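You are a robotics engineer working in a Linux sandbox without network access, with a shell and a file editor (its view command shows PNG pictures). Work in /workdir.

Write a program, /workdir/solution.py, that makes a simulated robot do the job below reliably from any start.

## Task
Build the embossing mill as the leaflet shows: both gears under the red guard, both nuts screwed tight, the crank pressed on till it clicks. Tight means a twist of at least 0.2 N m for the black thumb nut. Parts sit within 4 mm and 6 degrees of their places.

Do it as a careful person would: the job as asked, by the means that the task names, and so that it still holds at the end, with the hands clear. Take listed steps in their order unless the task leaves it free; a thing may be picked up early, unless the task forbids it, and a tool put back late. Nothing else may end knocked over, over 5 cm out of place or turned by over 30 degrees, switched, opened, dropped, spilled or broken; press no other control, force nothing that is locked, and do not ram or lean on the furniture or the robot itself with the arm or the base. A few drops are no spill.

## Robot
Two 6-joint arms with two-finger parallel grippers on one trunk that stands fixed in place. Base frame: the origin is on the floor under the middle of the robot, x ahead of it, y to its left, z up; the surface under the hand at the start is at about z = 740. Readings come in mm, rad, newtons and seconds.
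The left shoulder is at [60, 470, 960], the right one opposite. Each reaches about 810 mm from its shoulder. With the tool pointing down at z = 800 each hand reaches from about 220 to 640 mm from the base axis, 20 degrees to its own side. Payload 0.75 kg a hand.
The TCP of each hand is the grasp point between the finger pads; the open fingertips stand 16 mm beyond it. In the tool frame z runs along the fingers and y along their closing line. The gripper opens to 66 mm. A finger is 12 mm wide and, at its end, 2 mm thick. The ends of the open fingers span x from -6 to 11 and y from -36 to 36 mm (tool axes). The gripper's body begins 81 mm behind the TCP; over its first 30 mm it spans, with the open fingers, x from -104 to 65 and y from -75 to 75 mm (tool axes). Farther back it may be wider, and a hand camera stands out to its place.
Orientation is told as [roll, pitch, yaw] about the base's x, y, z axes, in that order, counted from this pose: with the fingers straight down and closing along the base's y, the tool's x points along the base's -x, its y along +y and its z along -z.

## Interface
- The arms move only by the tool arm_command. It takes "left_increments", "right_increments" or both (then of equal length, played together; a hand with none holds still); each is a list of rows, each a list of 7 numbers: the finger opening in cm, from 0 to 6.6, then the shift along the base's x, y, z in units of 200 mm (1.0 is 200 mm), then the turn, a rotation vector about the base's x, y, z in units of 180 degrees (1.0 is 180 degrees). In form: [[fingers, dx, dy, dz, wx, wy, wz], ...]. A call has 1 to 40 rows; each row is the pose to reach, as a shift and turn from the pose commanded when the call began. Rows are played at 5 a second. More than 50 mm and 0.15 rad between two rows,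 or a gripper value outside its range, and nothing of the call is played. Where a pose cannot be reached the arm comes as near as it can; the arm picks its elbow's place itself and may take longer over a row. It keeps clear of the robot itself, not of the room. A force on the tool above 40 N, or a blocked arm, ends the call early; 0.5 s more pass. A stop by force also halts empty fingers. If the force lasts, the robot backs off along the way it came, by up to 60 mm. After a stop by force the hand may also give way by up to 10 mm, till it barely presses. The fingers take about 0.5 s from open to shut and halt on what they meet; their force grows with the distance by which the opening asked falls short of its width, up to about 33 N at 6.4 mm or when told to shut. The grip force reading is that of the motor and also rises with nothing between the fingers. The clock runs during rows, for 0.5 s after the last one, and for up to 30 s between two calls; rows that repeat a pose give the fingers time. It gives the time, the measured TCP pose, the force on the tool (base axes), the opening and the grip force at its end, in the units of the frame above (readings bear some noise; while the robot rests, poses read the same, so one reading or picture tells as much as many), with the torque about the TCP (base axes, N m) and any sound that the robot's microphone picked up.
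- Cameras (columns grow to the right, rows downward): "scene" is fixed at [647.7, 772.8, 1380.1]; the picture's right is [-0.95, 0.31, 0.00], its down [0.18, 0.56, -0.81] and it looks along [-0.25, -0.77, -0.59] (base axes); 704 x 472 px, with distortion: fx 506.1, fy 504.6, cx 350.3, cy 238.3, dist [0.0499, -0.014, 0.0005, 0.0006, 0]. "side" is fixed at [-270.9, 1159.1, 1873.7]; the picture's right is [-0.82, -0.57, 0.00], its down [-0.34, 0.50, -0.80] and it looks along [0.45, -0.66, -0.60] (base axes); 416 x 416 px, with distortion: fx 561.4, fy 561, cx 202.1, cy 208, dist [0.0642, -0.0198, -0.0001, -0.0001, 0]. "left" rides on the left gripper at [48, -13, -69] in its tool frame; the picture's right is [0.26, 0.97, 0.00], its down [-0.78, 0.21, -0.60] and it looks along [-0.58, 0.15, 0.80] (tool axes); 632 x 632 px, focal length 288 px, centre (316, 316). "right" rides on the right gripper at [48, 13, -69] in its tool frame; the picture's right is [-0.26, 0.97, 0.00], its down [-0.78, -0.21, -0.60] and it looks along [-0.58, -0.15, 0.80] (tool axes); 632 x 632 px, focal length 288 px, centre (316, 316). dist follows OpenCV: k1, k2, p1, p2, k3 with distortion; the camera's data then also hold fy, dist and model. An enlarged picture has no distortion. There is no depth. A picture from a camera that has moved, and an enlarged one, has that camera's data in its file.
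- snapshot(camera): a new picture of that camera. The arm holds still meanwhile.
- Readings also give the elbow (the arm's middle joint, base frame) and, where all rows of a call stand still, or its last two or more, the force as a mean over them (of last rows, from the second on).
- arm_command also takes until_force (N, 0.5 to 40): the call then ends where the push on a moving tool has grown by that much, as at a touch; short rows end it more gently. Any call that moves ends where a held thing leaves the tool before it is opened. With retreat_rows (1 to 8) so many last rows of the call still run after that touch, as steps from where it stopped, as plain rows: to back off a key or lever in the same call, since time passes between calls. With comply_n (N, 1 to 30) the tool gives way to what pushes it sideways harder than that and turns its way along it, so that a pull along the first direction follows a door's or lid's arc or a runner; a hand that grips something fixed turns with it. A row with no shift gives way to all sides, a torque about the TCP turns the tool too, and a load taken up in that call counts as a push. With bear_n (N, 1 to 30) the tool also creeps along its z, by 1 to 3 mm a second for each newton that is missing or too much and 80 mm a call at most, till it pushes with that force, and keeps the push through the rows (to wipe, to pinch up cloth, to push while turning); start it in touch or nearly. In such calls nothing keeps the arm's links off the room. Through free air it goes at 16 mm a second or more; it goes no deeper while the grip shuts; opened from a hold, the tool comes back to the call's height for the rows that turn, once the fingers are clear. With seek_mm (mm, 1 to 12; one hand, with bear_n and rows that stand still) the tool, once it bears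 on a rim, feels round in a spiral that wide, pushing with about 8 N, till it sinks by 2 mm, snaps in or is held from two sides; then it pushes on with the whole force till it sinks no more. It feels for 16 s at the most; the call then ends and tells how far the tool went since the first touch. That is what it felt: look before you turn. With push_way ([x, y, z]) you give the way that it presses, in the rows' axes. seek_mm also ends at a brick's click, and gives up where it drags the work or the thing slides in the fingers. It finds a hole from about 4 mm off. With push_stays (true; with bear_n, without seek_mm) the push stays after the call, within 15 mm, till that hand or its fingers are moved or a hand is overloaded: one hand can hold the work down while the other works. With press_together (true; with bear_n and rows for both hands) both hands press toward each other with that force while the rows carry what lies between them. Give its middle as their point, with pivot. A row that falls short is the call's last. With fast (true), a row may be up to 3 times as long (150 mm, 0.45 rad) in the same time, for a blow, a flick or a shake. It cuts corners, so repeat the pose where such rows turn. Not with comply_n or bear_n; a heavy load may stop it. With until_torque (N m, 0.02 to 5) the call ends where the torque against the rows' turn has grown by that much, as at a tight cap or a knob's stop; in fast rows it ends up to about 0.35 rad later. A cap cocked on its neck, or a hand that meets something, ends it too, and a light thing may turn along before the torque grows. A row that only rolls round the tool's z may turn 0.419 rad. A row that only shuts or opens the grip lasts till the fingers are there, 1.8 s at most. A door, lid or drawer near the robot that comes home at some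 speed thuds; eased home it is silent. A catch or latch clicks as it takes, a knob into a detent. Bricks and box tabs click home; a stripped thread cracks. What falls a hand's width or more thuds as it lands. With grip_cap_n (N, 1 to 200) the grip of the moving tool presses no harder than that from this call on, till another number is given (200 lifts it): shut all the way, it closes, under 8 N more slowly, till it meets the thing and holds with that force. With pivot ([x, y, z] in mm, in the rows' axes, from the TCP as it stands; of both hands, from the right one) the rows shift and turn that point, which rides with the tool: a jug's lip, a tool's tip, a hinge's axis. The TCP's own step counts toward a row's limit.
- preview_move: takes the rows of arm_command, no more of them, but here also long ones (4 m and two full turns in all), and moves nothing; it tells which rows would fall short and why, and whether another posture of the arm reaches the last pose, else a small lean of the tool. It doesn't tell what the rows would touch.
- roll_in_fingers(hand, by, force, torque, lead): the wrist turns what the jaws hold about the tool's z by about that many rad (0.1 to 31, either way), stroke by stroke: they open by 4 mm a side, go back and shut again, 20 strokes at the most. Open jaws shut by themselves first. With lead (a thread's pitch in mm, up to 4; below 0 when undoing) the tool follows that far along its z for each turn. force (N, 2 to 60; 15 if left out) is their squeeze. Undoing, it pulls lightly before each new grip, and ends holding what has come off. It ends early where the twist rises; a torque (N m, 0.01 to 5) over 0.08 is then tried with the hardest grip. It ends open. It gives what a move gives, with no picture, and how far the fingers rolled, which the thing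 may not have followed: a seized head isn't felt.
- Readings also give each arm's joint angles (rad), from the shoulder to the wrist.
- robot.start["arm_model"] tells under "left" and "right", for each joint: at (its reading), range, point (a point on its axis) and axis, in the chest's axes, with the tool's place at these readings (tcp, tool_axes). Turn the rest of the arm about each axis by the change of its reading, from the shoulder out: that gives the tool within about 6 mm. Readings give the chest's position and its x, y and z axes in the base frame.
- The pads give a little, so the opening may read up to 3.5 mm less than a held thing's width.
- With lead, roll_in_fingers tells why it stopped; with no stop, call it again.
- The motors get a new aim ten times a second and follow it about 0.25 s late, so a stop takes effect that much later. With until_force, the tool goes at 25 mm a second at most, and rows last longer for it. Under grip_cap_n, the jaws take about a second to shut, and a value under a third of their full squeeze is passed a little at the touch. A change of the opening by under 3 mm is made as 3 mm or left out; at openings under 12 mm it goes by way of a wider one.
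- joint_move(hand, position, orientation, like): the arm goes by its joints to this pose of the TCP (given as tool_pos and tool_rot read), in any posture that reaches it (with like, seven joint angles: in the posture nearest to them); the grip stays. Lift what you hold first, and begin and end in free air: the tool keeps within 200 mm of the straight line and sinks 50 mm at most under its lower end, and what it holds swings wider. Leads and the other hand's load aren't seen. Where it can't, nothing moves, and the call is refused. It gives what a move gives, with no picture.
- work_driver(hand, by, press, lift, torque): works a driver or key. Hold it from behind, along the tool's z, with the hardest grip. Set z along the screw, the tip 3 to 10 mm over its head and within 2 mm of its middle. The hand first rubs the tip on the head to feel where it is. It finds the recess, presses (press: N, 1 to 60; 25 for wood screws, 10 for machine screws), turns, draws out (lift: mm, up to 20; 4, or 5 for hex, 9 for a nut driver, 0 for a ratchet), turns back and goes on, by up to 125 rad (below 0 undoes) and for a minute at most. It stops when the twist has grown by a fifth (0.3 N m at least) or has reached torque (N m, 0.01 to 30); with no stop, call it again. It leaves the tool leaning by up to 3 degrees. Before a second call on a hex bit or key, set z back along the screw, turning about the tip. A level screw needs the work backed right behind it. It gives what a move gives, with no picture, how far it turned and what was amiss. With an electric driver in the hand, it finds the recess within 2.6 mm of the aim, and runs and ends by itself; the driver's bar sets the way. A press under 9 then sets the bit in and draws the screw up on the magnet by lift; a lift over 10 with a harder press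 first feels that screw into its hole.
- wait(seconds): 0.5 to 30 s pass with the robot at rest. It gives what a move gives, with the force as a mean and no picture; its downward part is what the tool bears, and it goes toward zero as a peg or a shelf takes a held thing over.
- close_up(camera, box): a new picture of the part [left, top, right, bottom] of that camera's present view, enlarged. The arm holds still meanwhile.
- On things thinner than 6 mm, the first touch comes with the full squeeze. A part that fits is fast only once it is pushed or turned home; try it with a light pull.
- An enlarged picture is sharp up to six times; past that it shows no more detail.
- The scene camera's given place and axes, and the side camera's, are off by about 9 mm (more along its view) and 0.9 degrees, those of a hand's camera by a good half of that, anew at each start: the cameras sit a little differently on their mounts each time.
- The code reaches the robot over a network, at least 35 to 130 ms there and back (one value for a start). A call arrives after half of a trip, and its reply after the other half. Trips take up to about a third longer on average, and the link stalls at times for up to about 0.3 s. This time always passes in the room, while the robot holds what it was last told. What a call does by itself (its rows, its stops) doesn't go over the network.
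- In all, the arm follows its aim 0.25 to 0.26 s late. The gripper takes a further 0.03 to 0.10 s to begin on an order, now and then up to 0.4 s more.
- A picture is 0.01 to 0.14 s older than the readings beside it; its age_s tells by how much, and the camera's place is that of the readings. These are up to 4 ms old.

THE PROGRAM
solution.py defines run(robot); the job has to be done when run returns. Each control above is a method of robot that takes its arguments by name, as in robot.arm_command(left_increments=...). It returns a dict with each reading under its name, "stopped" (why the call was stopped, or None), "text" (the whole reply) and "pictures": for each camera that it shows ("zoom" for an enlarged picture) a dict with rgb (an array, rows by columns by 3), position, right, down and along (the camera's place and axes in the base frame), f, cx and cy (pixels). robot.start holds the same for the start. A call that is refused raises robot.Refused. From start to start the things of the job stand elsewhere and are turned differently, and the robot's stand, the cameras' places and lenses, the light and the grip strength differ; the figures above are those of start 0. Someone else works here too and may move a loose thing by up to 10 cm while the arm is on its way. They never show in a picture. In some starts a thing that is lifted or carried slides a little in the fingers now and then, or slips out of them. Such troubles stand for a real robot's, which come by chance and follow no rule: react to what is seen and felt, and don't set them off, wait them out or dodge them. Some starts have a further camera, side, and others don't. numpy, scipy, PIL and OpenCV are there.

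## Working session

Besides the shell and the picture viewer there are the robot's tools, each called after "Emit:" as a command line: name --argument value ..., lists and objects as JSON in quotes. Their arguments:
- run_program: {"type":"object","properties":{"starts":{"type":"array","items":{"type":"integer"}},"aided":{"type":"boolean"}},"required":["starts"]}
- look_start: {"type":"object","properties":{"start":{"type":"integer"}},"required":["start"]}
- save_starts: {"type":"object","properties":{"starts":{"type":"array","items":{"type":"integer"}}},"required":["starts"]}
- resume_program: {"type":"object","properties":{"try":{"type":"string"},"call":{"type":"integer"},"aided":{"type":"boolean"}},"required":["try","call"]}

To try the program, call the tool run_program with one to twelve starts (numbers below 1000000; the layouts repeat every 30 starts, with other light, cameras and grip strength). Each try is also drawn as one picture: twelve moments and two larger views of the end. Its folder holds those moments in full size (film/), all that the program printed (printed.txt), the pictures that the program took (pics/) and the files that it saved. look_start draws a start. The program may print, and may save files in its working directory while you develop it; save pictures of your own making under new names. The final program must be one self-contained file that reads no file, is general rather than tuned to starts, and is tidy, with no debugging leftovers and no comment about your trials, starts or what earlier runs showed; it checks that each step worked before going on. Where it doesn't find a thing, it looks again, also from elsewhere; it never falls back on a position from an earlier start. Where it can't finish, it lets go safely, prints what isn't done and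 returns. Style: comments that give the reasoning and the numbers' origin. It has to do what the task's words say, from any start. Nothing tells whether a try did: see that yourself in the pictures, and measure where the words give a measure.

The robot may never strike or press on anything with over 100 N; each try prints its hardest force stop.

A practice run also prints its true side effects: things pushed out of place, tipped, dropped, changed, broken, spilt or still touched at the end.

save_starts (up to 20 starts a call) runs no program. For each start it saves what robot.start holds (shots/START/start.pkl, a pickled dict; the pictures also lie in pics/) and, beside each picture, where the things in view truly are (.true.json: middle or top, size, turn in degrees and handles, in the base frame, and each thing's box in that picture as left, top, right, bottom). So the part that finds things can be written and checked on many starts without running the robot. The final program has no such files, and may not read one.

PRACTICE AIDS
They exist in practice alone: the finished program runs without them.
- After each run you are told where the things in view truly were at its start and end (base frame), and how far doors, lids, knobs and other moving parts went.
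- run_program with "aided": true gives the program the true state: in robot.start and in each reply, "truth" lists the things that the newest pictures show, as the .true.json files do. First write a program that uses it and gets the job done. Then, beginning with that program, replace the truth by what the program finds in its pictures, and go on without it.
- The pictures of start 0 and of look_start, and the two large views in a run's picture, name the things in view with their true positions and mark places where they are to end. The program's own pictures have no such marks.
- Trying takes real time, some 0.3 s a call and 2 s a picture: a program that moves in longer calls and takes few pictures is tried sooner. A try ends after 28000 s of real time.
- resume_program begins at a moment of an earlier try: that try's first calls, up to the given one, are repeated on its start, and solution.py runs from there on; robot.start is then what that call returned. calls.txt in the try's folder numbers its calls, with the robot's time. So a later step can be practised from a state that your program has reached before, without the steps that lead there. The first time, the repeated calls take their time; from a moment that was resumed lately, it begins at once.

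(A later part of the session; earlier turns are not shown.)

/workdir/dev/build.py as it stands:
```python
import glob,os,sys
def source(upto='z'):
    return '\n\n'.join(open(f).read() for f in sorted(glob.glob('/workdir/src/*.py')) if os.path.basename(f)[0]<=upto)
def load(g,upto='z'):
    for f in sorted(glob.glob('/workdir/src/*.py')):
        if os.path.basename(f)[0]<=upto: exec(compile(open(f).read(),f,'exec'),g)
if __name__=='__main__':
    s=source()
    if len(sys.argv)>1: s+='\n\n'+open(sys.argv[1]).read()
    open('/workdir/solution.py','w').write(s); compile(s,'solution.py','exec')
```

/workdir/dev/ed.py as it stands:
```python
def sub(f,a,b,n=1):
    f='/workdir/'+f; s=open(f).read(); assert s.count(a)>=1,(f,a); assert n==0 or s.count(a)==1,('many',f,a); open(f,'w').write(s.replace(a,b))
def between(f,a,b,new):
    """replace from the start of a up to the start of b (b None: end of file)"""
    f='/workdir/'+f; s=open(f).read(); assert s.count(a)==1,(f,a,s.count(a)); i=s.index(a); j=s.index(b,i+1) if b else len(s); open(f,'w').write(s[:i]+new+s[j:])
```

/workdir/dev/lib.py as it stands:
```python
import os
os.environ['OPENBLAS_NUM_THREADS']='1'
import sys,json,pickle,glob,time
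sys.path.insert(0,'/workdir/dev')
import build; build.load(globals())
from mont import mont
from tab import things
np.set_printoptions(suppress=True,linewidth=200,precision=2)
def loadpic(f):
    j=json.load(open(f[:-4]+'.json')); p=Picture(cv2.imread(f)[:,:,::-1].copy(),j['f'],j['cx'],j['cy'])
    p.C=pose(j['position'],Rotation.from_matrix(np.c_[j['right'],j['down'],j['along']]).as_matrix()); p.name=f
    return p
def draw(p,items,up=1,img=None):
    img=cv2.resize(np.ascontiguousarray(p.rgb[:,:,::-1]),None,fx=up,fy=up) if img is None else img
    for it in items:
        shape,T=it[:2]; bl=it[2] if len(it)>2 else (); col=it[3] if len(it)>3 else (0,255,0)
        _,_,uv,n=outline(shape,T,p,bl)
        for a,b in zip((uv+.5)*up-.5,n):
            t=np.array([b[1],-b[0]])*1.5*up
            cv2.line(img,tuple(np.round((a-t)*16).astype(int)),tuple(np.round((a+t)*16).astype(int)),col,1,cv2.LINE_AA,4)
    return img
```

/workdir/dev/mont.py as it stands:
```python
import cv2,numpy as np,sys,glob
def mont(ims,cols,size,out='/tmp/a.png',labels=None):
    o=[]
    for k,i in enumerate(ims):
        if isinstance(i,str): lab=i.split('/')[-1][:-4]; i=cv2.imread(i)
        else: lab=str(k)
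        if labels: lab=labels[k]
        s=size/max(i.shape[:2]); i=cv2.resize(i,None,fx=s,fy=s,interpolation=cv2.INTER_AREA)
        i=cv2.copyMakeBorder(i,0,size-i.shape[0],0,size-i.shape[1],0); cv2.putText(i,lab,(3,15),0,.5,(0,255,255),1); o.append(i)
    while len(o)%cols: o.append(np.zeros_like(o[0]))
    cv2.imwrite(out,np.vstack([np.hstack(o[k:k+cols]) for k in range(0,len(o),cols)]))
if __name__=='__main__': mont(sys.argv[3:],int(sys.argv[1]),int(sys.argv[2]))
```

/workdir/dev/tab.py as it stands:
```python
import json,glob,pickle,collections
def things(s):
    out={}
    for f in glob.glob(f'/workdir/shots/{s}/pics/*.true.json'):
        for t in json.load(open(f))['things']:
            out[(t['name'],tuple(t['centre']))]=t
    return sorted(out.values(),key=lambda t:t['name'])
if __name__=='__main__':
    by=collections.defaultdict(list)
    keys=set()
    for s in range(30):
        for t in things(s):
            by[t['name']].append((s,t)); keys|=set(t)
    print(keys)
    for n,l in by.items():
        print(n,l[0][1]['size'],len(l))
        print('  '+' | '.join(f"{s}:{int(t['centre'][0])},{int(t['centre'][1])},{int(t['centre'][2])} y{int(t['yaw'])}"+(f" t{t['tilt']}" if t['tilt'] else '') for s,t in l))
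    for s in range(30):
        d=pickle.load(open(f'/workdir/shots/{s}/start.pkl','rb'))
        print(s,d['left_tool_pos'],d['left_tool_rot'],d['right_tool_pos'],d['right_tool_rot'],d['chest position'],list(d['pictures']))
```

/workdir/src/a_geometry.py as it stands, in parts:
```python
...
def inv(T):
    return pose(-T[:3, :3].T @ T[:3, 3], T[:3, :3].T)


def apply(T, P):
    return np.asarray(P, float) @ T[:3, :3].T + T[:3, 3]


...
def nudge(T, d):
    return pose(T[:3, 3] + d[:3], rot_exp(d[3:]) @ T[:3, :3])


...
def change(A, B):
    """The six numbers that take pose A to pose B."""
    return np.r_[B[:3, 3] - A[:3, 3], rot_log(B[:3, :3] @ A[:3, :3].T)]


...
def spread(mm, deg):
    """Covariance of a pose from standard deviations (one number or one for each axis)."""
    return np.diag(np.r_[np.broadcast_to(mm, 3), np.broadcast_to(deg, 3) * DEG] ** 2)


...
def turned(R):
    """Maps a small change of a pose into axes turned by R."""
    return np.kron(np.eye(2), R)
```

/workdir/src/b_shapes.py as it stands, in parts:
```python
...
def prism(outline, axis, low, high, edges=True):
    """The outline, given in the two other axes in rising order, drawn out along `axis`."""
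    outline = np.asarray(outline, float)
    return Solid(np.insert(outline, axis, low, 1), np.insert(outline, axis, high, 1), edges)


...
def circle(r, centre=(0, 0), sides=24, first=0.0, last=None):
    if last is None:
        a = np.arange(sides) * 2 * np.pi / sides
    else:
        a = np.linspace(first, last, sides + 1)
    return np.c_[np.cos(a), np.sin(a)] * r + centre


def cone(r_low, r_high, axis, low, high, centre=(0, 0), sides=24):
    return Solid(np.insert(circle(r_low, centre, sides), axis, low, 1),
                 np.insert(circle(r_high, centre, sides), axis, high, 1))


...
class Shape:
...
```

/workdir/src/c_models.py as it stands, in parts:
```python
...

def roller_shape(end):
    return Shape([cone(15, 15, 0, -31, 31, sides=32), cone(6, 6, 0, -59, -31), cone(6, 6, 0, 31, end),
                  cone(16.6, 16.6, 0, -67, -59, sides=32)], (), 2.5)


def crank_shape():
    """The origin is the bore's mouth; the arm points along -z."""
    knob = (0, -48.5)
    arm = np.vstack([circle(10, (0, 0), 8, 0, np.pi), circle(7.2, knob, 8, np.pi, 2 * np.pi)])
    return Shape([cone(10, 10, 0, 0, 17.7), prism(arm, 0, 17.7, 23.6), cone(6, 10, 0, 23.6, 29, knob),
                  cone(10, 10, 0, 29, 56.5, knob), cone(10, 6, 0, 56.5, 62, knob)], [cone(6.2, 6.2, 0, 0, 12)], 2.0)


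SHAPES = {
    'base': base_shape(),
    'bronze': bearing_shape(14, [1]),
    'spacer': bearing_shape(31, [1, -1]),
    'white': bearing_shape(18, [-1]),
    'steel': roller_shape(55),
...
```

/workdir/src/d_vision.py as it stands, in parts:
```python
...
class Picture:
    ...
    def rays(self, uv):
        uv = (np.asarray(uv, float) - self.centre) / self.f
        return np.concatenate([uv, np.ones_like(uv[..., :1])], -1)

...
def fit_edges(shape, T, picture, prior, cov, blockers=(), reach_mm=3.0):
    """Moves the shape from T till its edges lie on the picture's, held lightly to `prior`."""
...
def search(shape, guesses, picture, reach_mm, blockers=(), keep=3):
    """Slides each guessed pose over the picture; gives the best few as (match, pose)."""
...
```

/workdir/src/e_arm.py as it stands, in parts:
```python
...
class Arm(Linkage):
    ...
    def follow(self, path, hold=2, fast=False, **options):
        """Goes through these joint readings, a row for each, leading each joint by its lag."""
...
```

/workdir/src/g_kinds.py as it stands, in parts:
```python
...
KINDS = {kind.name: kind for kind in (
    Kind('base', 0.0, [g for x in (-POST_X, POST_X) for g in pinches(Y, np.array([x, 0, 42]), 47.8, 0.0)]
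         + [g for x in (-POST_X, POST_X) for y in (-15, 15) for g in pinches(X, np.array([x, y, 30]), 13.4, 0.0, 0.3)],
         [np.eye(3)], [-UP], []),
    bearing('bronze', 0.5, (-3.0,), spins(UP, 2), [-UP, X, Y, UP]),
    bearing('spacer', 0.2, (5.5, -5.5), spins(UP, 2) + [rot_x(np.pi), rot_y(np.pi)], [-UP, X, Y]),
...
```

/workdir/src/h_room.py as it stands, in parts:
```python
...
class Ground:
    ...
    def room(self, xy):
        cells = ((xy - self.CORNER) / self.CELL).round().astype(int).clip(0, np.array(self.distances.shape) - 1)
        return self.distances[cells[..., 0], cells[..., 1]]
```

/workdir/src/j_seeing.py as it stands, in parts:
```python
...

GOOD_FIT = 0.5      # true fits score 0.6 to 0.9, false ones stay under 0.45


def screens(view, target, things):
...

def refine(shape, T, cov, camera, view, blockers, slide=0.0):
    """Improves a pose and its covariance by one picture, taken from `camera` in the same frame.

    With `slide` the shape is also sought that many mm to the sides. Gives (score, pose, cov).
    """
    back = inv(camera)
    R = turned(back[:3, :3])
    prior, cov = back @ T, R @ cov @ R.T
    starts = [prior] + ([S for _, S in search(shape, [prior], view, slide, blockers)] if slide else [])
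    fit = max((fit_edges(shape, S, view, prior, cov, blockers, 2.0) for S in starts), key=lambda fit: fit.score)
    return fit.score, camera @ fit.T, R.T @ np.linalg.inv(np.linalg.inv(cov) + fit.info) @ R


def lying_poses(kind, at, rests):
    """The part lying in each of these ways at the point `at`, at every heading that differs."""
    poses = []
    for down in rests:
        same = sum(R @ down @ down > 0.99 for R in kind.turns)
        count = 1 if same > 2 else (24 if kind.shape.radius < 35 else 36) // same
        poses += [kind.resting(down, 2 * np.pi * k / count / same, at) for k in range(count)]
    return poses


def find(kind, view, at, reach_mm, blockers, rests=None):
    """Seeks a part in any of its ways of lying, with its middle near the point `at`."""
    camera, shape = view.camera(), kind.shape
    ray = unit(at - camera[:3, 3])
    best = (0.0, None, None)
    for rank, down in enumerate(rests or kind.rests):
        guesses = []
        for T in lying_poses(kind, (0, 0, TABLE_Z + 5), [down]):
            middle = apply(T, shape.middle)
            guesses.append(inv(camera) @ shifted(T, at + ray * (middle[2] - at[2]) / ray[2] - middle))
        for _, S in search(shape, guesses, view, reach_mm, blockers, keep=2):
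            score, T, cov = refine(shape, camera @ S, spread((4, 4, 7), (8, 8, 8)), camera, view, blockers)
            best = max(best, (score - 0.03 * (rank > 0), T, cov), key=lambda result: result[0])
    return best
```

Emit:
run_program --starts '[1,15,21]'

```text
start 1: the program ran to its end; ended at 295 s after 218 calls; force stops 0; side effects: mill mid is still touched; picture: runs/014_start1/film.png
truly, at the start (base frame, mm): mill base middle [568.0, -47.0, 798.0], turned -86.0 degrees; bronze bearing middle [434.0, 168.0, 755.0], turned -135.0 degrees; bronze bearing middle [548.0, 150.0, 755.0], turned 116.0 degrees; black spacer bearing middle [302.0, 96.0, 755.0], turned -96.0 degrees; black spacer bearing middle [499.0, 265.0, 763.0], turned 175.0 degrees; white top bearing middle [433.0, 247.0, 757.0], turned 86.0 degrees; white top bearing middle [546.0, 248.0, 757.0], turned -37.0 degrees; plain steel roller middle [456.0, -300.0, 769.0], turned -179.0 degrees; engraved brass roller middle [523.0, -308.0, 769.0], turned -179.0 degrees; top plate middle [610.0, -287.0, 760.0], turned -89.0 degrees; feed table middle [642.0, 354.0, 778.0], turned 139.0 degrees; feed table middle [530.0, 335.0, 778.0], turned 159.0 degrees; gear guard middle [601.0, 112.0, 797.0], turned 16.0 degrees; black thumb nut middle [310.0, 157.0, 747.0], turned 180.0 degrees; black thumb nut middle [601.0, 288.0, 755.0], turned 169.0 degrees; crank middle [612.0, -418.0, 758.0], turned 1.0 degrees
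truly, at the end (base frame, mm): mill base middle [322.0, 32.0, 798.0], turned -94.0 degrees; bronze bearing middle [318.0, -22.0, 783.0], turned -94.0 degrees; bronze bearing middle [324.0, 66.0, 783.0], turned 86.0 degrees; black spacer bearing middle [317.0, -21.0, 861.0], turned -94.0 degrees; black spacer bearing middle [499.0, 265.0, 763.0], turned 175.0 degrees; white top bearing middle [433.0, 247.0, 757.0], turned 86.0 degrees; white top bearing middle [546.0, 248.0, 757.0], turned -37.0 degrees; plain steel roller middle [322.0, 27.0, 790.0], turned -4.0 degrees; engraved brass roller middle [524.0, -308.0, 769.0], turned -179.0 degrees; top plate middle [611.0, -287.0, 760.0], turned -89.0 degrees; feed table middle [642.0, 354.0, 778.0], turned 139.0 degrees; feed table middle [530.0, 335.0, 778.0], turned 159.0 degrees; gear guard middle [601.0, 112.0, 797.0], turned 16.0 degrees; black thumb nut middle [275.0, 349.0, 747.0], turned -159.0 degrees; black thumb nut middle [601.0, 288.0, 755.0], turned 169.0 degrees; crank middle [613.0, -418.0, 758.0], turned 1.0 degrees
EXC

start 15: the program ran to its end; ended at 212 s after 160 calls; force stops 0; side effects: none; picture: runs/014_start15/film.png
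truly, at the start (base frame, mm): mill base middle [549.0, -29.0, 798.0], turned -171.0 degrees; bronze bearing middle [362.0, 237.0, 747.0], turned -130.0 degrees; bronze bearing middle [517.0, 158.0, 755.0], turned -53.0 degrees; black spacer bearing middle [426.0, 142.0, 763.0], turned -64.0 degrees; black spacer bearing middle [491.0, 214.0, 763.0], turned -112.0 degrees; white top bearing middle [369.0, 166.0, 749.0], turned -114.0 degrees; white top bearing middle [523.0, 312.0, 757.0], turned 46.0 degrees; plain steel roller middle [426.0, -236.0, 769.0], turned 170.0 degrees; engraved brass roller middle [490.0, -257.0, 769.0], turned 170.0 degrees; top plate middle [580.0, -253.0, 760.0], turned -100.0 degrees; feed table middle [591.0, 155.0, 778.0], turned 42.0 degrees; feed table middle [632.0, 255.0, 778.0], turned -90.0 degrees; gear guard middle [563.0, 279.0, 797.0], turned -2.0 degrees; black thumb nut middle [422.0, 200.0, 755.0], turned 155.0 degrees; black thumb nut middle [668.0, 353.0, 755.0], turned -98.0 degrees; crank middle [556.0, -382.0, 758.0], turned -10.0 degrees
truly, at the end (base frame, mm): mill base middle [306.0, 28.0, 798.0], turned -89.0 degrees; bronze bearing middle [305.0, 62.0, 783.0], turned -89.0 degrees; bronze bearing middle [307.0, -26.0, 783.0], turned -89.0 degrees; black spacer bearing middle [426.0, 142.0, 763.0], turned -64.0 degrees; black spacer bearing middle [491.0, 214.0, 763.0], turned -112.0 degrees; white top bearing middle [369.0, 166.0, 749.0], turned -114.0 degrees; white top bearing middle [523.0, 312.0, 757.0], turned 46.0 degrees; plain steel roller middle [424.0, -243.0, 769.0], turned 171.0 degrees; engraved brass roller middle [489.0, -262.0, 769.0], turned 171.0 degrees; top plate middle [578.0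, -257.0, 760.0], turned -99.0 degrees; feed table middle [591.0, 155.0, 778.0], turned 42.0 degrees; feed table middle [632.0, 255.0, 778.0], turned -90.0 degrees; gear guard middle [563.0, 279.0, 797.0], turned -2.0 degrees; black thumb nut middle [422.0, 200.0, 755.0], turned 155.0 degrees; black thumb nut middle [668.0, 353.0, 755.0], turned -98.0 degrees; crank middle [557.0, -387.0, 758.0], turned -9.0 degrees
EXC

start 21: the program ran to its end; ended at 261 s after 192 calls; force stops 0; side effects: none; picture: runs/014_start21/film.png
truly, at the start (base frame, mm): mill base middle [576.0, -84.0, 798.0], turned 82.0 degrees; bronze bearing middle [469.0, 182.0, 755.0], turned 94.0 degrees; bronze bearing middle [575.0, 230.0, 755.0], turned 132.0 degrees; black spacer bearing middle [427.0, 243.0, 763.0], turned 6.0 degrees; black spacer bearing middle [508.0, 234.0, 763.0], turned 61.0 degrees; white top bearing middle [363.0, 134.0, 749.0], turned 81.0 degrees; white top bearing middle [519.0, 153.0, 757.0], turned 12.0 degrees; plain steel roller middle [426.0, -284.0, 769.0], turned 176.0 degrees; engraved brass roller middle [493.0, -298.0, 769.0], turned 176.0 degrees; top plate middle [581.0, -286.0, 760.0], turned -94.0 degrees; feed table middle [598.0, 302.0, 778.0], turned -76.0 degrees; feed table middle [640.0, 195.0, 778.0], turned -100.0 degrees; gear guard middle [646.0, 74.0, 797.0], turned -110.0 degrees; black thumb nut middle [295.0, 151.0, 747.0], turned -61.0 degrees; black thumb nut middle [540.0, 347.0, 755.0], turned -177.0 degrees; crank middle [570.0, -417.0, 758.0], turned -4.0 degrees
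truly, at the end (base frame, mm): mill base middle [290.0, 27.0, 798.0], turned -89.0 degrees; bronze bearing middle [561.0, 266.0, 755.0], turned 88.0 degrees; bronze bearing middle [289.0, 62.0, 783.0], turned -89.0 degrees; black spacer bearing middle [429.0, 251.0, 763.0], turned 5.0 degrees; black spacer bearing middle [510.0, 241.0, 763.0], turned 60.0 degrees; white top bearing middle [312.0, 277.0, 749.0], turned 46.0 degrees; white top bearing middle [519.0, 159.0, 757.0], turned 11.0 degrees; plain steel roller middle [426.0, -284.0, 769.0], turned 176.0 degrees; engraved brass roller middle [493.0, -298.0, 769.0], turned 176.0 degrees; top plate middle [581.0, -286.0, 760.0], turned -94.0 degrees; feed table middle [601.0, 307.0, 778.0], turned -77.0 degrees; feed table middle [641.0, 199.0, 778.0], turned -101.0 degrees; gear guard middle [644.0, 78.0, 797.0], turned -111.0 degrees; black thumb nut middle [273.0, 358.0, 747.0], turned -63.0 degrees; black thumb nut middle [544.0, 354.0, 755.0], turned -178.0 degrees; crank middle [570.0, -417.0, 758.0], turned -4.0 degrees
EXC
```

```bash
cd /workdir; awk '/dragged/{f=1} f' runs/014_start1/log.txt | grep -v "surprise\|travel\|settle\| base \| see \|gap\|SAID" | cut -c1-150; grep -h SAID runs/014_*/log.txt | cut -c1-250 | sed 's/^[0-9]* *//' | sort | uniq -c | sort -rn | head -8; tail -22 runs/014_start15/log.txt | cut -c1-150 | head -12;  tail -22 runs/014_start21/log.txt | cut -c1-150 | head -12
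```

```text
96 CHECKPOINT dragged 133.7 11 
99 find bronze 0.69 [ 0.0  0.5 -2.3] [ 0.0 -0.0  1.0] #34
99 PLAN bronze 0.15 left True 
108 held 0.7 [ 1.7  0.2 -0.5] [-0.1  0.2 -0.2] 20.0 #37
108 CHECKPOINT holding bronze 149.3 12 
110 held 0.62 [ 0.1 -0.0 -0.3] [-0.1  0.5 -0.1] 20.0 #38
113 held 0.64 [-0.1 -0.0  0.1] [ 0.2 -0.1 -0.1] 20.0 #40
113 local 0.66 [-0.3  0.0  0.6] [ 0.1 -0.0  0.1] [0.1 0.1 0.3] #41
113   HOVER [0.2 1.2 0.0] 6.25 [ 0.1 -0.3 -0.1] [-0.5  3.6 -1.9] enc [-0.2  0.3 70.7] 
115 held 0.65 [-0.0 -0.0 -0.0] [ 0.0 -0.1  0.0] 20.0 #42
115 local 0.64 [-0.2  0.0  0.9] [ 0.1 -0.0  0.1] [0.1 0.1 0.3] #43
115   HOVER [ 0.5 -0.3  0.0] 3.3 [ 0.2  0.0 -0.3] [  5.2 -12.3   0.6] enc [-1.7 -0.4 68.6] 
117 held 0.65 [-0.0  0.0  0.1] [-0.1 -0.2 -0.1] 20.0 #44
117 local 0.64 [-0.5  0.2  0.7] [ 0.0 -0.1  0.2] [0.1 0.1 0.3] #45
117   DOWN [0.0 1.5 0.0] -3.86 [0.1 0.0 0.4] [-1.6  2.8  0.7] enc [ 0.1 -0.1 60.9] 
119 held 0.63 [-0.2  0.1  0.4] [ 0.0 -0.3  0.8] 20.0 #46
119 local 0.68 [-0.3  0.0  0.2] [ 0.1 -0.1  0.0] [0.2 0.1 0.1] #47
119   SEAT [-0.6  1.2  0.0] -64.36 [ 0.2  0.3 -0.1] [-0.2  2.7 -1.9] enc [-0.3  0.9 -0.3] 
123 CHECKPOINT done bronze 167.9 12 
125 find bronze 0.66 [ 1.0  0.3 -2.2] [ 0.0 -0.0  1.0] #50
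125 PLAN bronze 0.43 left True 
134 held 0.66 [ 1.4  0.2 -1.3] [-0.5 -0.2 -0.1] 20.0 #53
134 CHECKPOINT holding bronze 182.2 13 
136 held 0.65 [-0.0 -0.0 -0.0] [ 0.1  0.5 -0.2] 20.0 #54
139 held 0.67 [-0.0 -0.0  0.0] [ 0.1 -0.1 -0.0] 20.0 #56
139 local 0.69 [-0.6 -0.2  0.8] [0.1 0.0 0.1] [0.1 0.1 0.2] #57
139   HOVER [0.5 2.4 0.0] 4.2 [ 0.3 -0.3  0.1] [ 3.6 -4.4 -0.9] enc [ 0.4 -0.7 69.2] 
141 held 0.66 [ 0.1 -0.0 -0.1] [0.1 0.1 0.1] 20.0 #58
141 local 0.64 [-0.5 -0.2  0.9] [0.1 0.0 0.1] [0.1 0.1 0.2] #59
141   HOVER [-0.6 -1.6  0.0] 4.86 [ 0.0  0.1 -0.1] [-3.1  3.4 -2.9] enc [-1.8  0.2 69.4] 
143 held 0.68 [-0.0 -0.0  0.0] [ 0.0 -0.1 -0.0] 20.0 #60
143 local 0.66 [-0.5 -0.3  0.9] [0.0 0.0 0.1] [0.1 0.1 0.2] #61
143   HOVER [-0.6  0.4  0.0] 3.88 [-0.1 -0.0 -0.2] [ 1.0 -3.5 -0.8] enc [-1.1  0.7 68.7] 
145 held 0.66 [-0.0  0.0  0.0] [ 0.0 -0.1 -0.1] 20.0 #62
145 local 0.69 [-0.5 -0.2  0.9] [0.1 0.0 0.1] [0.1 0.1 0.2] #63
145   DOWN [1.7 1.4 0.0] -2.16 [ 0.2 -0.2  0.1] [-1.4  0.9  1.3] enc [ 0.4 -0.7 62.7] 
147 held 0.65 [ 0.0  0.0 -0.0] [-0.0  0.1  0.0] 20.0 #64
147 local 0.68 [-0.6 -0.4  0.8] [0.1 0.1 0.1] [0.1 0.1 0.2] #65
147   HOVER [0.2 0.4 0.0] 5.62 [-0.1 -0.0  0.1] [-5.6  9.0 -4.3] enc [-0.7  0.6 70.4] 
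149 held 0.69 [ 0.0 -0.0 -0.0] [-0.0 -0.1 -0.0] 20.0 #66
149 local 0.67 [-0.5 -0.4  0.7] [0.0 0.1 0.1] [0.1 0.1 0.2] #67
149   DOWN [0.7 1.5 0.0] -3.15 [ 0.4 -0.3  0.2] [-1.1  5.5 -0.6] enc [ 0.8  0.1 62.1] 
151 held 0.28 [-0.5  0.3 -0.8] [0.7 0.8 0.9] 17.8 #68
151 local 0.67 [-0.7 -0.3 -0.0] [ 0.1 -0.1  0.1] [0.2 0.1 0.1] #69
151   SEAT [-0.3  3.5  0.0] -63.64 [ 0.4 -0.1  0.2] [ 3.9 -5.5 -2.2] enc [2.4 1.0 0.1] 
155 CHECKPOINT done bronze 209.0 14 
158 find steel 0.51 [2.0 1.9 0.2] [ 0.0 -0.1  1.0] #72
158 PLAN steel 0.36 right True 
166 held 0.52 [ 0.6 -0.1  1.5] [-0.1 -0.1  0.1] 29.1 #75
166 CHECKPOINT holding steel 224.2 15 
168 held 0.53 [ 1.5  0.0 -0.4] [ 0.1 -0.9 -0.2] 29.1 #76
171 held 0.51 [ 0.0  0.0 -0.0] [ 0.0  0.0 -0.0] 29.1 #78
171 local 0.62 [-0.2 -0.1 -0.4] [-0.0 -0.0 -0.1] [0.1 0.1 0.2] #79
171   HOVER [0.4 1.4 0.0] 6.85 [-0.1 -0.2 -0.1] [ -6.8 -15.1  -8.3] enc [ 0.8 -0.9 61.4] 
173 held 0.54 [ 0.0  0.0 -0.1] [-0.0  0.0 -0.0] 29.1 #80
173 local 0.63 [-0.3  0.1 -0.4] [-0.0 -0.0 -0.1] [0.1 0.1 0.2] #81
173   HOVER [-0.8 -0.9  0.0] 3.56 [-0.2 -0.1  0.0] [ 4.8 11.9 -3.9] enc [ 0.6 -0.5 58.4] 
175 held 0.55 [ 0.0 -0.0 -0.1] [-0.0  0.1  0.0] 29.1 #82
175 local 0.6 [ 0.0  0.2 -0.5] [-0.0 -0.0 -0.2] [0.1 0.1 0.2] #83
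175   HOVER [ 2.1 -1.2  0.0] -0.97 [-0.1 -0.5  0.2] [ 1.8  3.9 -6.4] enc [-0.7 -2.9 52.6] 
177 held 0.56 [-0.0  0.0  0.0] [ 0.0 -0.0  0.0] 29.1 #84
177 local 0.63 [-0.2  0.2 -0.3] [-0.0 -0.0 -0.2] [0.1 0.1 0.1] #85
177   DOWN [-1.1 -0.3  0.0] -7.28 [ 0.0  0.5 -0.0] [ 3.8 10.0 -5.0] enc [-1.2 -1.4 46.7] 
179 held 0.57 [-0.9 -0.0  0.8] [-0.1 -4.2  0.2] 29.1 #86
179 local 0.67 [-0.2  0.3 -0.7] [-0.1 -0.0 -0.2] [0.1 0.0 0.1] #87
179   SEAT [-1.6  1.0  0.0] -47.06 [0.1 4.6 0.7] [ -5.5 -13.8   3.0] enc [-0.3 -1.5  7.7] 
183 CHECKPOINT done steel 247.7 16 
186 find spacer 0.76 [ 0.3  0.1 -0.3] [-0.0 -0.0  1.0] #90
186 PLAN spacer 0.17 left True 
194 held 0.7 [ 1.3  0.1 -0.5] [ 0.2 -0.0 -0.1] 19.9 #93
194 CHECKPOINT holding spacer 262.3 17 
196 held 0.57 [-0.1  0.1  1.0] [-0.1 -1.7  0.1] 19.9 #94
199 held 0.54 [-0.0 -0.0 -0.0] [ 0.1 -0.1  0.2] 19.9 #96
199 local 0.66 [-0.4 -0.2  0.1] [ 0.1 -0.1  0.1] [0.1 0.1 0.3] #97
199   HOVER [-1.5  2.2  0.0] 5.73 [ 0.4 -0.3 -0.3] [  5.7 -13.0   1.6] enc [ 0.5  1.5 55.6] 
201 held 0.55 [ 0.0 -0.0 -0.1] [-0.1 -0.0 -0.1] 19.9 #98
201 local 0.7 [-0.2 -0.2  0.2] [ 0.1 -0.1  0.1] [0.1 0.1 0.3] #99
201   HOVER [ 1.3 -2.4  0.0] 9.26 [-0.1  0.1  0.2] [-7.7 14.0 -3.6] enc [-2.3  0.3 59.9] 
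203 held 0.55 [-0.0  0.0  0.0] [ 0.0 -0.0  0.1] 19.9 #100
203 local 0.68 [-0.1 -0.4  0.3] [ 0.1 -0.1  0.1] [0.1 0.1 0.3] #101
203   HOVER [-0.8  2.2  0.0] 4.71 [-0.0  0.0 -0.3] [  7.0 -15.4   0.3] enc [ 0.2  1.1 55.2] 
205 held 0.54 [0.0 0.0 0.0] [ 0.0  0.1 -0.1] 19.9 #102
205 local 0.73 [-0.5 -0.0  0.1] [ 0.0 -0.0  0.1] [0.1 0.1 0.3] #103
205   DOWN [0.6 0.0 0.0] -0.81 [ 0.0 -0.0  0.2] [-7.3 15.0 -2.6] enc [ 0.4  0.6 49.4] 
207 held 0.56 [-0.0  0.0  0.0] [-0.0 -0.0  0.0] 19.9 #104
207 local 0.71 [-0.4 -0.2  0.2] [ 0.1 -0.1  0.1] [0.1 0.1 0.3] #105
207   HOVER [ 1.4 -0.9  0.0] 4.43 [-0.4  0.1  0.2] [ 1.3 -4.5 -0.6] enc [-0.5 -0.0 54.2] 
209 held 0.55 [ 0.0 -0.0 -0.0] [-0.0  0.1  0.0] 19.9 #106
209 local 0.69 [-0.4 -0.1  0.2] [ 0.1 -0.1  0.1] [0.1 0.1 0.3] #107
209   HOVER [0.8 1.2 0.0] 4.77 [ 0.3 -0.1 -0.1] [ 2.1 -4.0 -0.9] enc [ 0.5 -0.7 54.3] 
211 held 0.55 [-0.0 -0.0 -0.0] [-0.0  0.0  0.0] 19.9 #108
211 local 0.68 [-0.1 -0.2  0.3] [ 0.1 -0.1  0.1] [0.1 0.1 0.3] #109
211   HOVER [-1.0 -1.5  0.0] 3.55 [-0.3  0.4  0.2] [-5.4 10.5 -3.7] enc [-1.3 -0.2 54.2] 
213 held 0.57 [-0.0  0.0  0.1] [ 0.0 -0.0 -0.0] 19.9 #110
213 local 0.69 [-0.3 -0.2  0.2] [ 0.1 -0.1  0.1] [0.1 0.1 0.3] #111
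213   DOWN [1.2 1.8 0.0] 0.31 [ 0.5 -0.6 -0.1] [-8.0 16.2 -2.1] enc [ 0.2 -1.5 50.6] 
215 held 0.54 [ 0.0 -0.0 -0.1] [0.0 0.0 0.1] 19.9 #112
215 local 0.68 [-0.3 -0.2  0.4] [ 0.1 -0.1  0.1] [0.1 0.1 0.3] #113
215   HOVER [-1.0  1.1  0.0] 5.03 [ 0.1 -0.1  0.1] [-5.1 11.9 -3.8] enc [-0.2  1.0 54.7] 
217 held 0.56 [-0.0  0.0  0.0] [-0.1  0.0 -0.1] 19.9 #114
217 local 0.69 [-0.3 -0.3  0.3] [ 0.1 -0.1  0.1] [0.1 0.1 0.3] #115
217   HOVER [ 1.7 -0.7  0.0] 5.71 [ 0.2 -0.2 -0.0] [-3.4  6.8 -3.1] enc [-0.8 -0.8 56.6] 
218 Traceback (most recent call last):
  File "solution.py", line 1657, in run
    try: _run(robot)
         ~~~~^^^^^^^
  File "solution.py", line 1652, in run
    if st.final: checkpoint(job,'holding '+seat.kind.name); fit(job,st.arm,seat,st.goal); break
                                                            ~~~^^^^^^^^^^^^^^^^^^^^^^^^^
  File "solution.py", line 1638, in fit
    else: raise Setback('stuck')
          ^^^^^^^^^^^^^^^^^^^^^^
<run_path>.Setback: stuck
 
      3 SAID joint_move  
      1 SAID arm_command heard: thud 
151 local 0.64 [-0.4  0.0 -0.0] [ 0.2 -0.2 -0.0] [0.0 0.0 0.1] #64
151   SEAT [-0.4  0.3  0.0] -64.31 [-1.5 -0.3  0.2] [-1.1  1.0 -1.1] enc [1.0 0.7 0.5] 
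154 base 0.69 596 #65
154    surprise 1.99 [305.4  18.8 -88.6] 
155 see bronze 0.59 [-0.1  0.3  1.2] [-1.1  0.3  0.8] [304.2  63.2 783.6] #66
155 CHECKPOINT done bronze 204.2 16 
157 travel [-2.5  0.5 -0.5] [-2.0  5.4 -9.8 -9.6  7.0  7.2]  
158 find steel 0.32 [ 1.9 -8.4 -6.6] [ 0.1 -0.1  1.0] #67
158 PLAN steel 0.18 right True 
159 travel [-0.4  1.5 -1.5] [-1.8 -5.4  3.6 -3.6 -0.6  0.4]  
160 see steel 0.52 [-3.5  3.0  5.1] [ 2.7 -2.0  2.7] [ 423.3 -247.3  768.0] #68
160 Traceback (most recent call last):
183 local 0.65 [-0.2 -0.3 -0.2] [ 0.2 -0.0 -0.2] [0.1 0.1 0.1] #75
183   SEAT [-0.2  0.3  0.0] -63.36 [-0.7 -0.7  0.4] [-0.1  1.8 -1.3] enc [ 0.1 -0.5  1.3] 
186 base 0.67 654 #76
186    surprise 2.18 [290.0  19.6 -88.9] 
187 see bronze 0.55 [0.1 0.3 0.1] [ 1.6 -0.0 -0.4] [289.2  63.9 782.5] #77
187 CHECKPOINT done bronze 253.6 18 
189 travel [-0.3  0.4  0.9] [-3.3  3.5 -1.4  8.2  1.3 -6.9]  
190 find steel 0.28 [ 3.8  3.8 -2.5] [-0.1  0.0  1.0] #78
190 PLAN steel 0.17 right True 
191 travel [ 0.1 -0.6 -0.5] [ 0.4 -2.0  1.4  2.7 -2.1  0.7]  
192 see steel 0.22 [-3.5  0.4  2.3] [-0.6  1.7 -1.4] [ 426.4 -285.8  768.4] #79
192 Traceback (most recent call last):
```

```bash
cd /workdir; cat > dev/fl.py <<'E'
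from lib import *
import sys
L=[dict(json.loads(l),run=f) for r in sys.argv[1:] for f in sorted(glob.glob(f'/workdir/runs/{r}_*/follow.txt')) for l in open(f)]
L=[l for l in L if not l['stop'] and not l['res']]
for j in range(6):
    for w in(-1,0,1):
        for name,sel in(('slow',lambda v:v<.004),('mid',lambda v:.004<=v<.015),('fast',lambda v:v>=.015)):
            e=np.array([(l['q'][j]-l['goal'][j])*1000 for l in L if l['way'][j]==w and sel(abs(l['goal'][j]-l['prev'][j])) and 'hold' not in l['kw'] and not l['w']>2])
            if len(e)>3: print(j,w,name,len(e),'med %.1f mad %.1f'%(np.median(e),1.48*np.median(abs(e-np.median(e)))),end=' | ')
    print()
E
cd dev; python3 fl.py 014; cat > /tmp/q5.py <<'E'
import sys; sys.path.insert(0,'/workdir/dev')
from lib import *
np.set_printoptions(formatter=dict(float=lambda v:f'{v:5.1f}'))
for l in open('/workdir/runs/014_start1/follow.txt'):
    l=json.loads(l)
    if 198<=l['c']<=216 or 138<=l['c']<=148: print(l['c'],np.array(l['way']),'err',(np.array(l['q'])-l['goal'])*1000,'last',(np.array(l['goal'])-l['prev'])*1000,'tot',(np.array(l['goal'])-l['q0'])*1000)
print(l['q'])
E
python3 /tmp/q5.py
```

```text
0 -1 slow 33 med -0.2 mad 1.6 | 0 -1 mid 7 med 0.0 mad 1.1 | 0 -1 fast 30 med -0.4 mad 3.3 | 0 0 slow 37 med -0.1 mad 0.5 | 0 1 slow 42 med 0.3 mad 2.0 | 0 1 mid 10 med -0.2 mad 2.5 | 0 1 fast 33 med 0.4 mad 2.8 | 
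1 -1 fast 33 med 1.6 mad 4.2 | 1 1 slow 30 med -3.9 mad 2.3 | 1 1 mid 37 med -4.5 mad 3.2 | 1 1 fast 87 med -3.3 mad 3.2 | 
2 -1 slow 19 med 0.5 mad 2.5 | 2 -1 mid 25 med 1.3 mad 5.2 | 2 -1 fast 36 med 1.2 mad 4.8 | 2 1 slow 55 med 0.8 mad 3.6 | 2 1 mid 21 med 1.3 mad 4.3 | 2 1 fast 33 med -0.5 mad 4.9 | 
3 -1 slow 59 med -0.8 mad 2.1 | 3 -1 mid 17 med 1.1 mad 2.3 | 3 -1 fast 20 med -0.9 mad 2.4 | 3 0 slow 11 med 0.3 mad 2.3 | 3 1 slow 51 med 0.1 mad 2.3 | 3 1 mid 12 med -0.6 mad 2.7 | 3 1 fast 22 med -0.3 mad 4.0 | 
4 -1 slow 7 med 2.0 mad 2.8 | 4 -1 mid 62 med 1.3 mad 3.3 | 4 -1 fast 72 med 1.3 mad 3.3 | 4 1 mid 5 med 0.1 mad 6.5 | 4 1 fast 42 med 0.6 mad 2.1 | 
5 -1 slow 29 med -1.5 mad 4.1 | 5 -1 mid 10 med 0.1 mad 2.5 | 5 -1 fast 46 med 0.8 mad 5.5 | 5 0 slow 6 med -1.2 mad 2.7 | 5 1 slow 58 med -0.6 mad 1.9 | 5 1 mid 15 med -0.9 mad 3.6 | 5 1 fast 28 med -0.7 mad 4.2 | 
138 [  1.0   1.0   1.0  -1.0  -1.0   1.0] err [ -0.3   0.4  -1.9   0.9  -1.0   0.5] last [ -0.0   6.1   4.6  -1.4 -10.5   2.6] tot [  2.3  32.6  26.9 -21.9 -60.0  21.5]
140 [  1.0   1.0   1.0  -1.0  -1.0   1.0] err [  3.5  -3.4   3.9  -1.0   1.1   5.2] last [ -0.0   3.1   2.3  -0.7  -5.2   1.3] tot [  3.5  -1.6   3.1   1.0   7.9  -1.2]
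142 [ -1.0   1.0   1.0  -1.0  -1.0   1.0] err [  0.9  -2.2   4.3   1.0  -0.5  -0.9] last [ -0.0   3.0   2.3  -0.7  -5.2   1.3] tot [ -5.9   7.2 -10.3   2.0   0.5  -6.1]
144 [  1.0   1.0   1.0  -1.0  -1.0   1.0] err [ -0.0  -6.5  -6.8   1.5  10.9  -3.5] last [ -0.0   3.2   2.0  -0.7  -5.1   1.3] tot [  1.0  20.5   5.8  -6.5 -26.9  13.5]
146 [  0.0   1.0   1.0  -1.0  -1.0   1.0] err [ -0.1  -5.2   3.0   2.6   1.4  -3.4] last [ -0.0   3.0   2.3  -0.7  -5.2   1.3] tot [  0.1 -10.8  -5.0   2.4  17.6  -3.6]
148 [  1.0   1.0   1.0  -1.0  -1.0   1.0] err [ -1.3  -9.2   0.7  -0.3   2.1   1.4] last [ -0.0   3.2   2.0  -0.8  -5.1   1.3] tot [  1.3  21.2  11.3  -8.7 -31.1  11.6]
198 [ -1.0   1.0   1.0  -1.0  -1.0   1.0] err [ -1.5  -7.7  12.0  -1.7  -7.1  -0.2] last [ -0.0   3.7   6.8  -0.5 -10.4   1.8] tot [-11.5  33.7  11.0  26.7 -27.9 -10.8]
200 [  1.0   1.0   1.0   1.0  -1.0   1.0] err [  3.9 -12.7   6.2  -0.5   3.4   3.4] last [ -0.0   1.8   3.4  -0.2  -5.2   0.9] tot [  5.1  15.7 -27.2   5.5  22.6   5.6]
202 [ -1.0   1.0   1.0  -1.0  -1.0   1.0] err [ -1.3  -5.2   8.5  -0.1  -4.7  -3.4] last [ -0.0   1.9   3.4  -0.2  -5.2   0.9] tot [ -8.7  11.2  -3.5   0.1  -7.3 -10.6]
204 [  1.0   1.0   1.0  -1.0  -1.0   1.0] err [ -0.6  -9.9  -0.4  -0.8   6.6  -1.6] last [ -0.0   2.1   3.1  -0.3  -5.1   0.8] tot [  5.6  14.9  11.4  -2.2 -23.6  17.6]
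206 [  0.0   1.0   1.0   1.0  -1.0   1.0] err [ -0.7   3.0  -3.8   4.7   4.4  -1.9] last [ -0.0   1.9   3.4  -0.2  -5.2   0.9] tot [  0.7  -1.0 -17.2   2.3  21.6  -3.1]
208 [  0.0   1.0   1.0  -1.0  -1.0   1.0] err [  0.2   4.0  -5.2  -1.1   0.9  -1.2] last [ -0.0   1.9   3.4  -0.3  -5.2   0.9] tot [ -0.2 -11.0  19.2  -9.9 -16.9   1.2]
210 [  0.0   1.0   1.0   1.0  -1.0   1.0] err [  2.6   3.8  -4.8  -0.5   6.9   1.0] last [ -0.0   1.9   3.4  -0.3  -5.2   0.9] tot [ -0.6  -5.8   7.8   5.5   2.1   2.0]
212 [ -1.0   1.0   1.0  -1.0  -1.0   1.0] err [  1.8  -6.9  -9.6  -2.6   9.0  -1.3] last [ -0.0   2.1   3.0  -0.3  -5.1   0.9] tot [ -3.8   6.9  23.6  -2.4 -44.0   1.3]
214 [ -1.0   1.0   1.0   1.0  -1.0   1.0] err [ -0.2   0.3  -0.2  -0.2   4.9   1.5] last [ -0.0   1.9   3.4  -0.3  -5.2   0.9] tot [ -1.8  -4.3  -7.8   4.2  19.1  -3.5]
216 [  1.0   1.0   1.0   1.0  -1.0   1.0] err [  2.2  -2.7  -0.7  -0.8   0.3   4.2] last [ -0.0   1.9   3.4  -0.3  -5.2   0.9] tot [  2.8   2.7  -5.3   0.8  -0.3  -2.2]
[1.136, 0.719, 1.073, -0.126, 1.241, 1.098]
```

```bash
cd /workdir; python3 dev/mont.py 3 530 runs/014_start1/fit/0{72,74,86}.jpg runs/014_start15/fit/067.jpg runs/014_start21/fit/07{8,9}.jpg
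```

```text
(no output)
```

View /tmp/a.png

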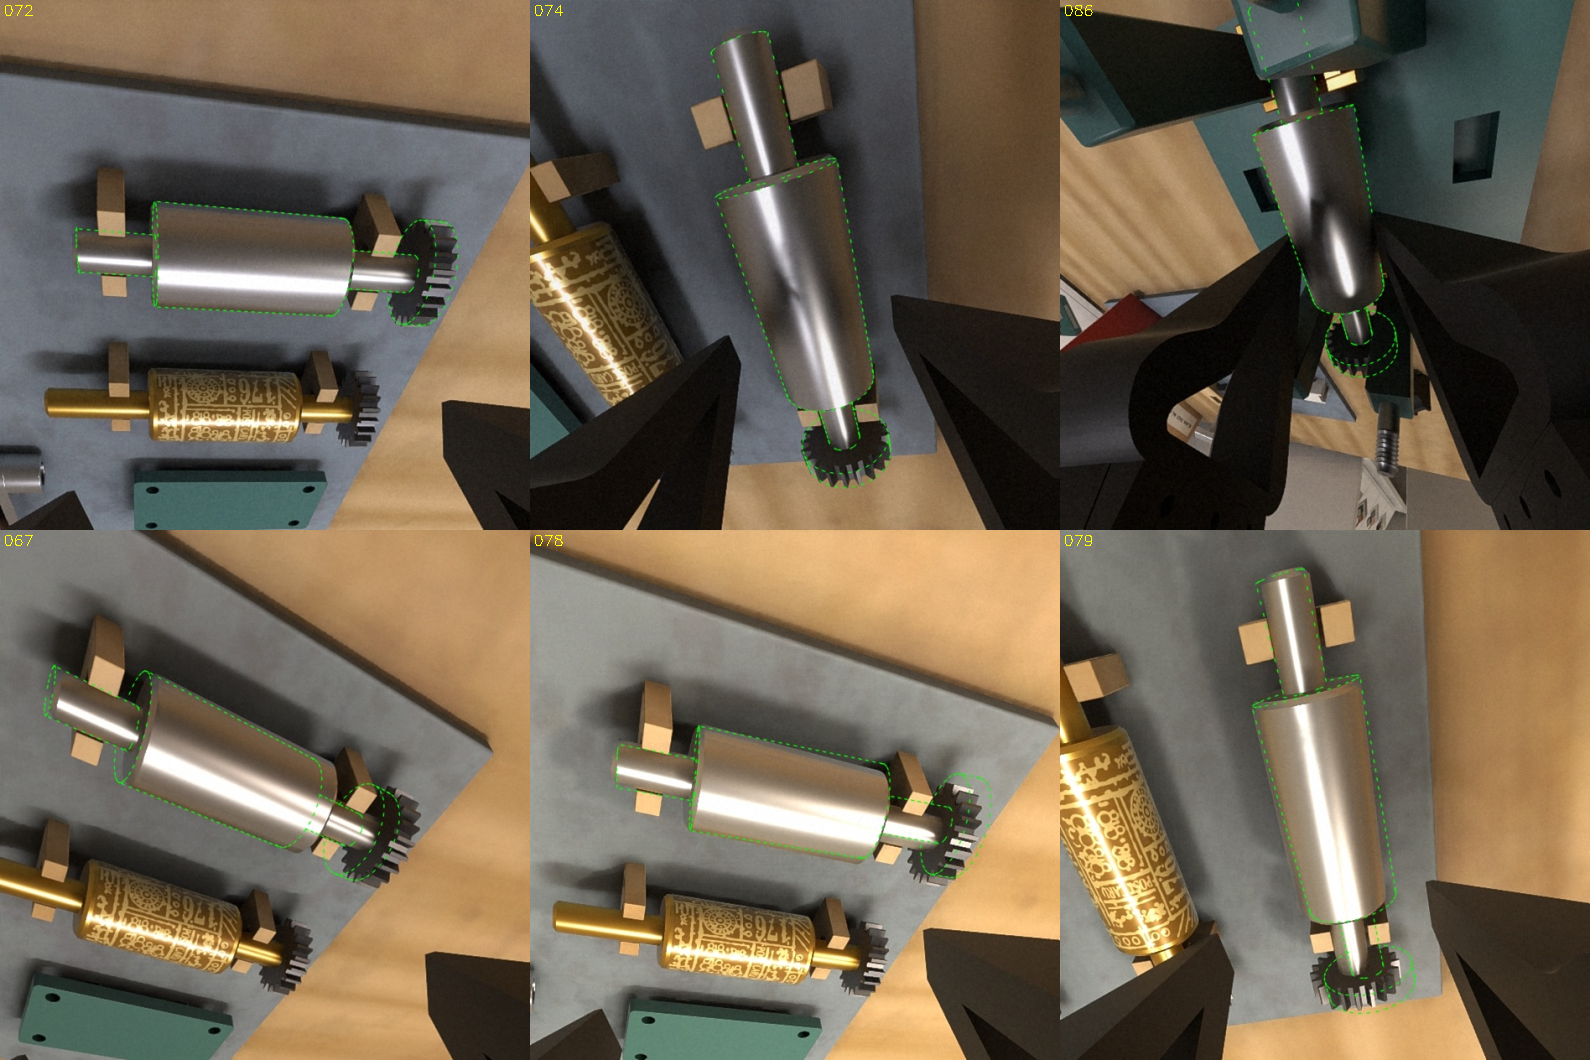

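```bash
cd /workdir; df -h . | tail -1; python3 - <<'E'
import sys; sys.path.insert(0,'/workdir/dev')
from ed import *
between('src/j_seeing.py','def refine(','def lying_poses(','''def refine(shape, T, cov, camera, view, blockers, slide=0.0):
    """Improves a pose and its covariance by one picture, taken from `camera` in the same frame.

    With `slide` the shape is also sought that many mm to the sides, turned as `cov` allows.
    Gives (score, pose, cov).
    """
    back = inv(camera)
    R = turned(back[:3, :3])
    prior, cov = back @ T, R @ cov @ R.T
    held = np.linalg.inv(cov)
    starts = [prior]
    if slide:
        guesses = [prior] + [nudge(prior, d) for d in SCATTER @ np.linalg.cholesky(cov).T]
        starts += [S for _, S in search(shape, guesses, view, slide, blockers, keep=4)]

    def merit(fit):
        d = change(prior, fit.T)
        return fit.score - 0.002 * d @ held @ d

    fit = max((fit_edges(shape, S, view, prior, cov, blockers, 2.0) for S in starts), key=merit)
    return fit.score, camera @ fit.T, R.T @ np.linalg.inv(held + fit.info) @ R


''')
sub('src/j_seeing.py',"GOOD_FIT = 0.5      # true fits score 0.6 to 0.9, false ones stay under 0.45\n","GOOD_FIT = 0.5      # true fits score 0.6 to 0.9, false ones stay under 0.45\nSCATTER = np.random.default_rng(0).standard_normal((30, 6))\n")
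sub('src/j_seeing.py',"(24 if kind.shape.radius < 35 else 36)","(24 if kind.shape.radius < 35 else 48)")
sub('src/j_seeing.py',"refine(shape, camera @ S, spread((4, 4, 7), (8, 8, 8)), camera, view, blockers)","refine(shape, camera @ S, spread((4, 4, 6), (3, 3, 4)), camera, view, blockers, 5.0)")
between('src/c_models.py','def roller_shape(','def crank_shape','''def roller_shape(end):
    """The gear's teeth show no steady edge, so it only takes up room."""
    return Shape([cone(15, 15, 0, -30.2, 30.2, sides=32), cone(14.2, 15, 0, -31, -30.2, sides=32),
                  cone(15, 14.2, 0, 30.2, 31, sides=32), cone(6, 6, 0, -59, -31), cone(6, 6, 0, 31, end),
                  prism(circle(16.6), 0, -67, -59, edges=False)], (), 2.0)


''')
E
cat > /tmp/q6.py <<'E'
import sys; sys.path.insert(0,'/workdir/dev')
from lib import *
ims=[]
for s,call in((1,158),(1,160),(15,158),(15,160),(21,190),(21,192)):
    d=f'/workdir/runs/014_start{s}'; calls=[l.split() for l in open(d+'/calls.txt')]
    k=sum(1 for c in calls[:call] if c[-1] in('close_up','snapshot')); f=sorted(glob.glob(d+'/pics/*zoom.png'))[k-1]
    p=loadpic(f); p.camera=lambda:p.C
    at=np.array([t for t in things(s) if 'steel' in t['name']][0]['centre']); at=apply(p.C,p.rays([316,316])*apply(inv(p.C),at)[2])
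    t0=time.time(); sc,T,cov=find(KINDS['steel'],p,at,20,[]); print(s,call,round(sc,2),T[:3,3],T[:3,0],round(time.time()-t0,2))
    cv2.imwrite(f'/tmp/r{len(ims)}.png',draw(p,[(SHAPES['steel'],inv(p.C)@T)])); ims.append(f'/tmp/r{len(ims)}.png')
E
python3 /tmp/q6.py; python3 dev/mont.py 3 450 /tmp/r[0-5].png
```

```text
/dev/vda        252G  2.4G   79G   3% /
1 158 0.36 [ 457.82 -301.79  763.62] [-0.02  1.   -0.02] 0.17
1 160 0.61 [ 450.26 -304.29  771.01] [-0.03  1.    0.02] 0.19
15 158 0.47 [ 419.2  -254.43  775.29] [-0.14 -0.99  0.09] 0.2
15 160 0.39 [ 426.76 -249.78  773.13] [0.12 0.99 0.05] 0.2
21 190 0.57 [ 432.9  -288.52  757.38] [0.09 1.   0.01] 0.2
21 192 0.56 [ 426.42 -288.67  756.37] [ 0.11  0.99 -0.01] 0.21
```

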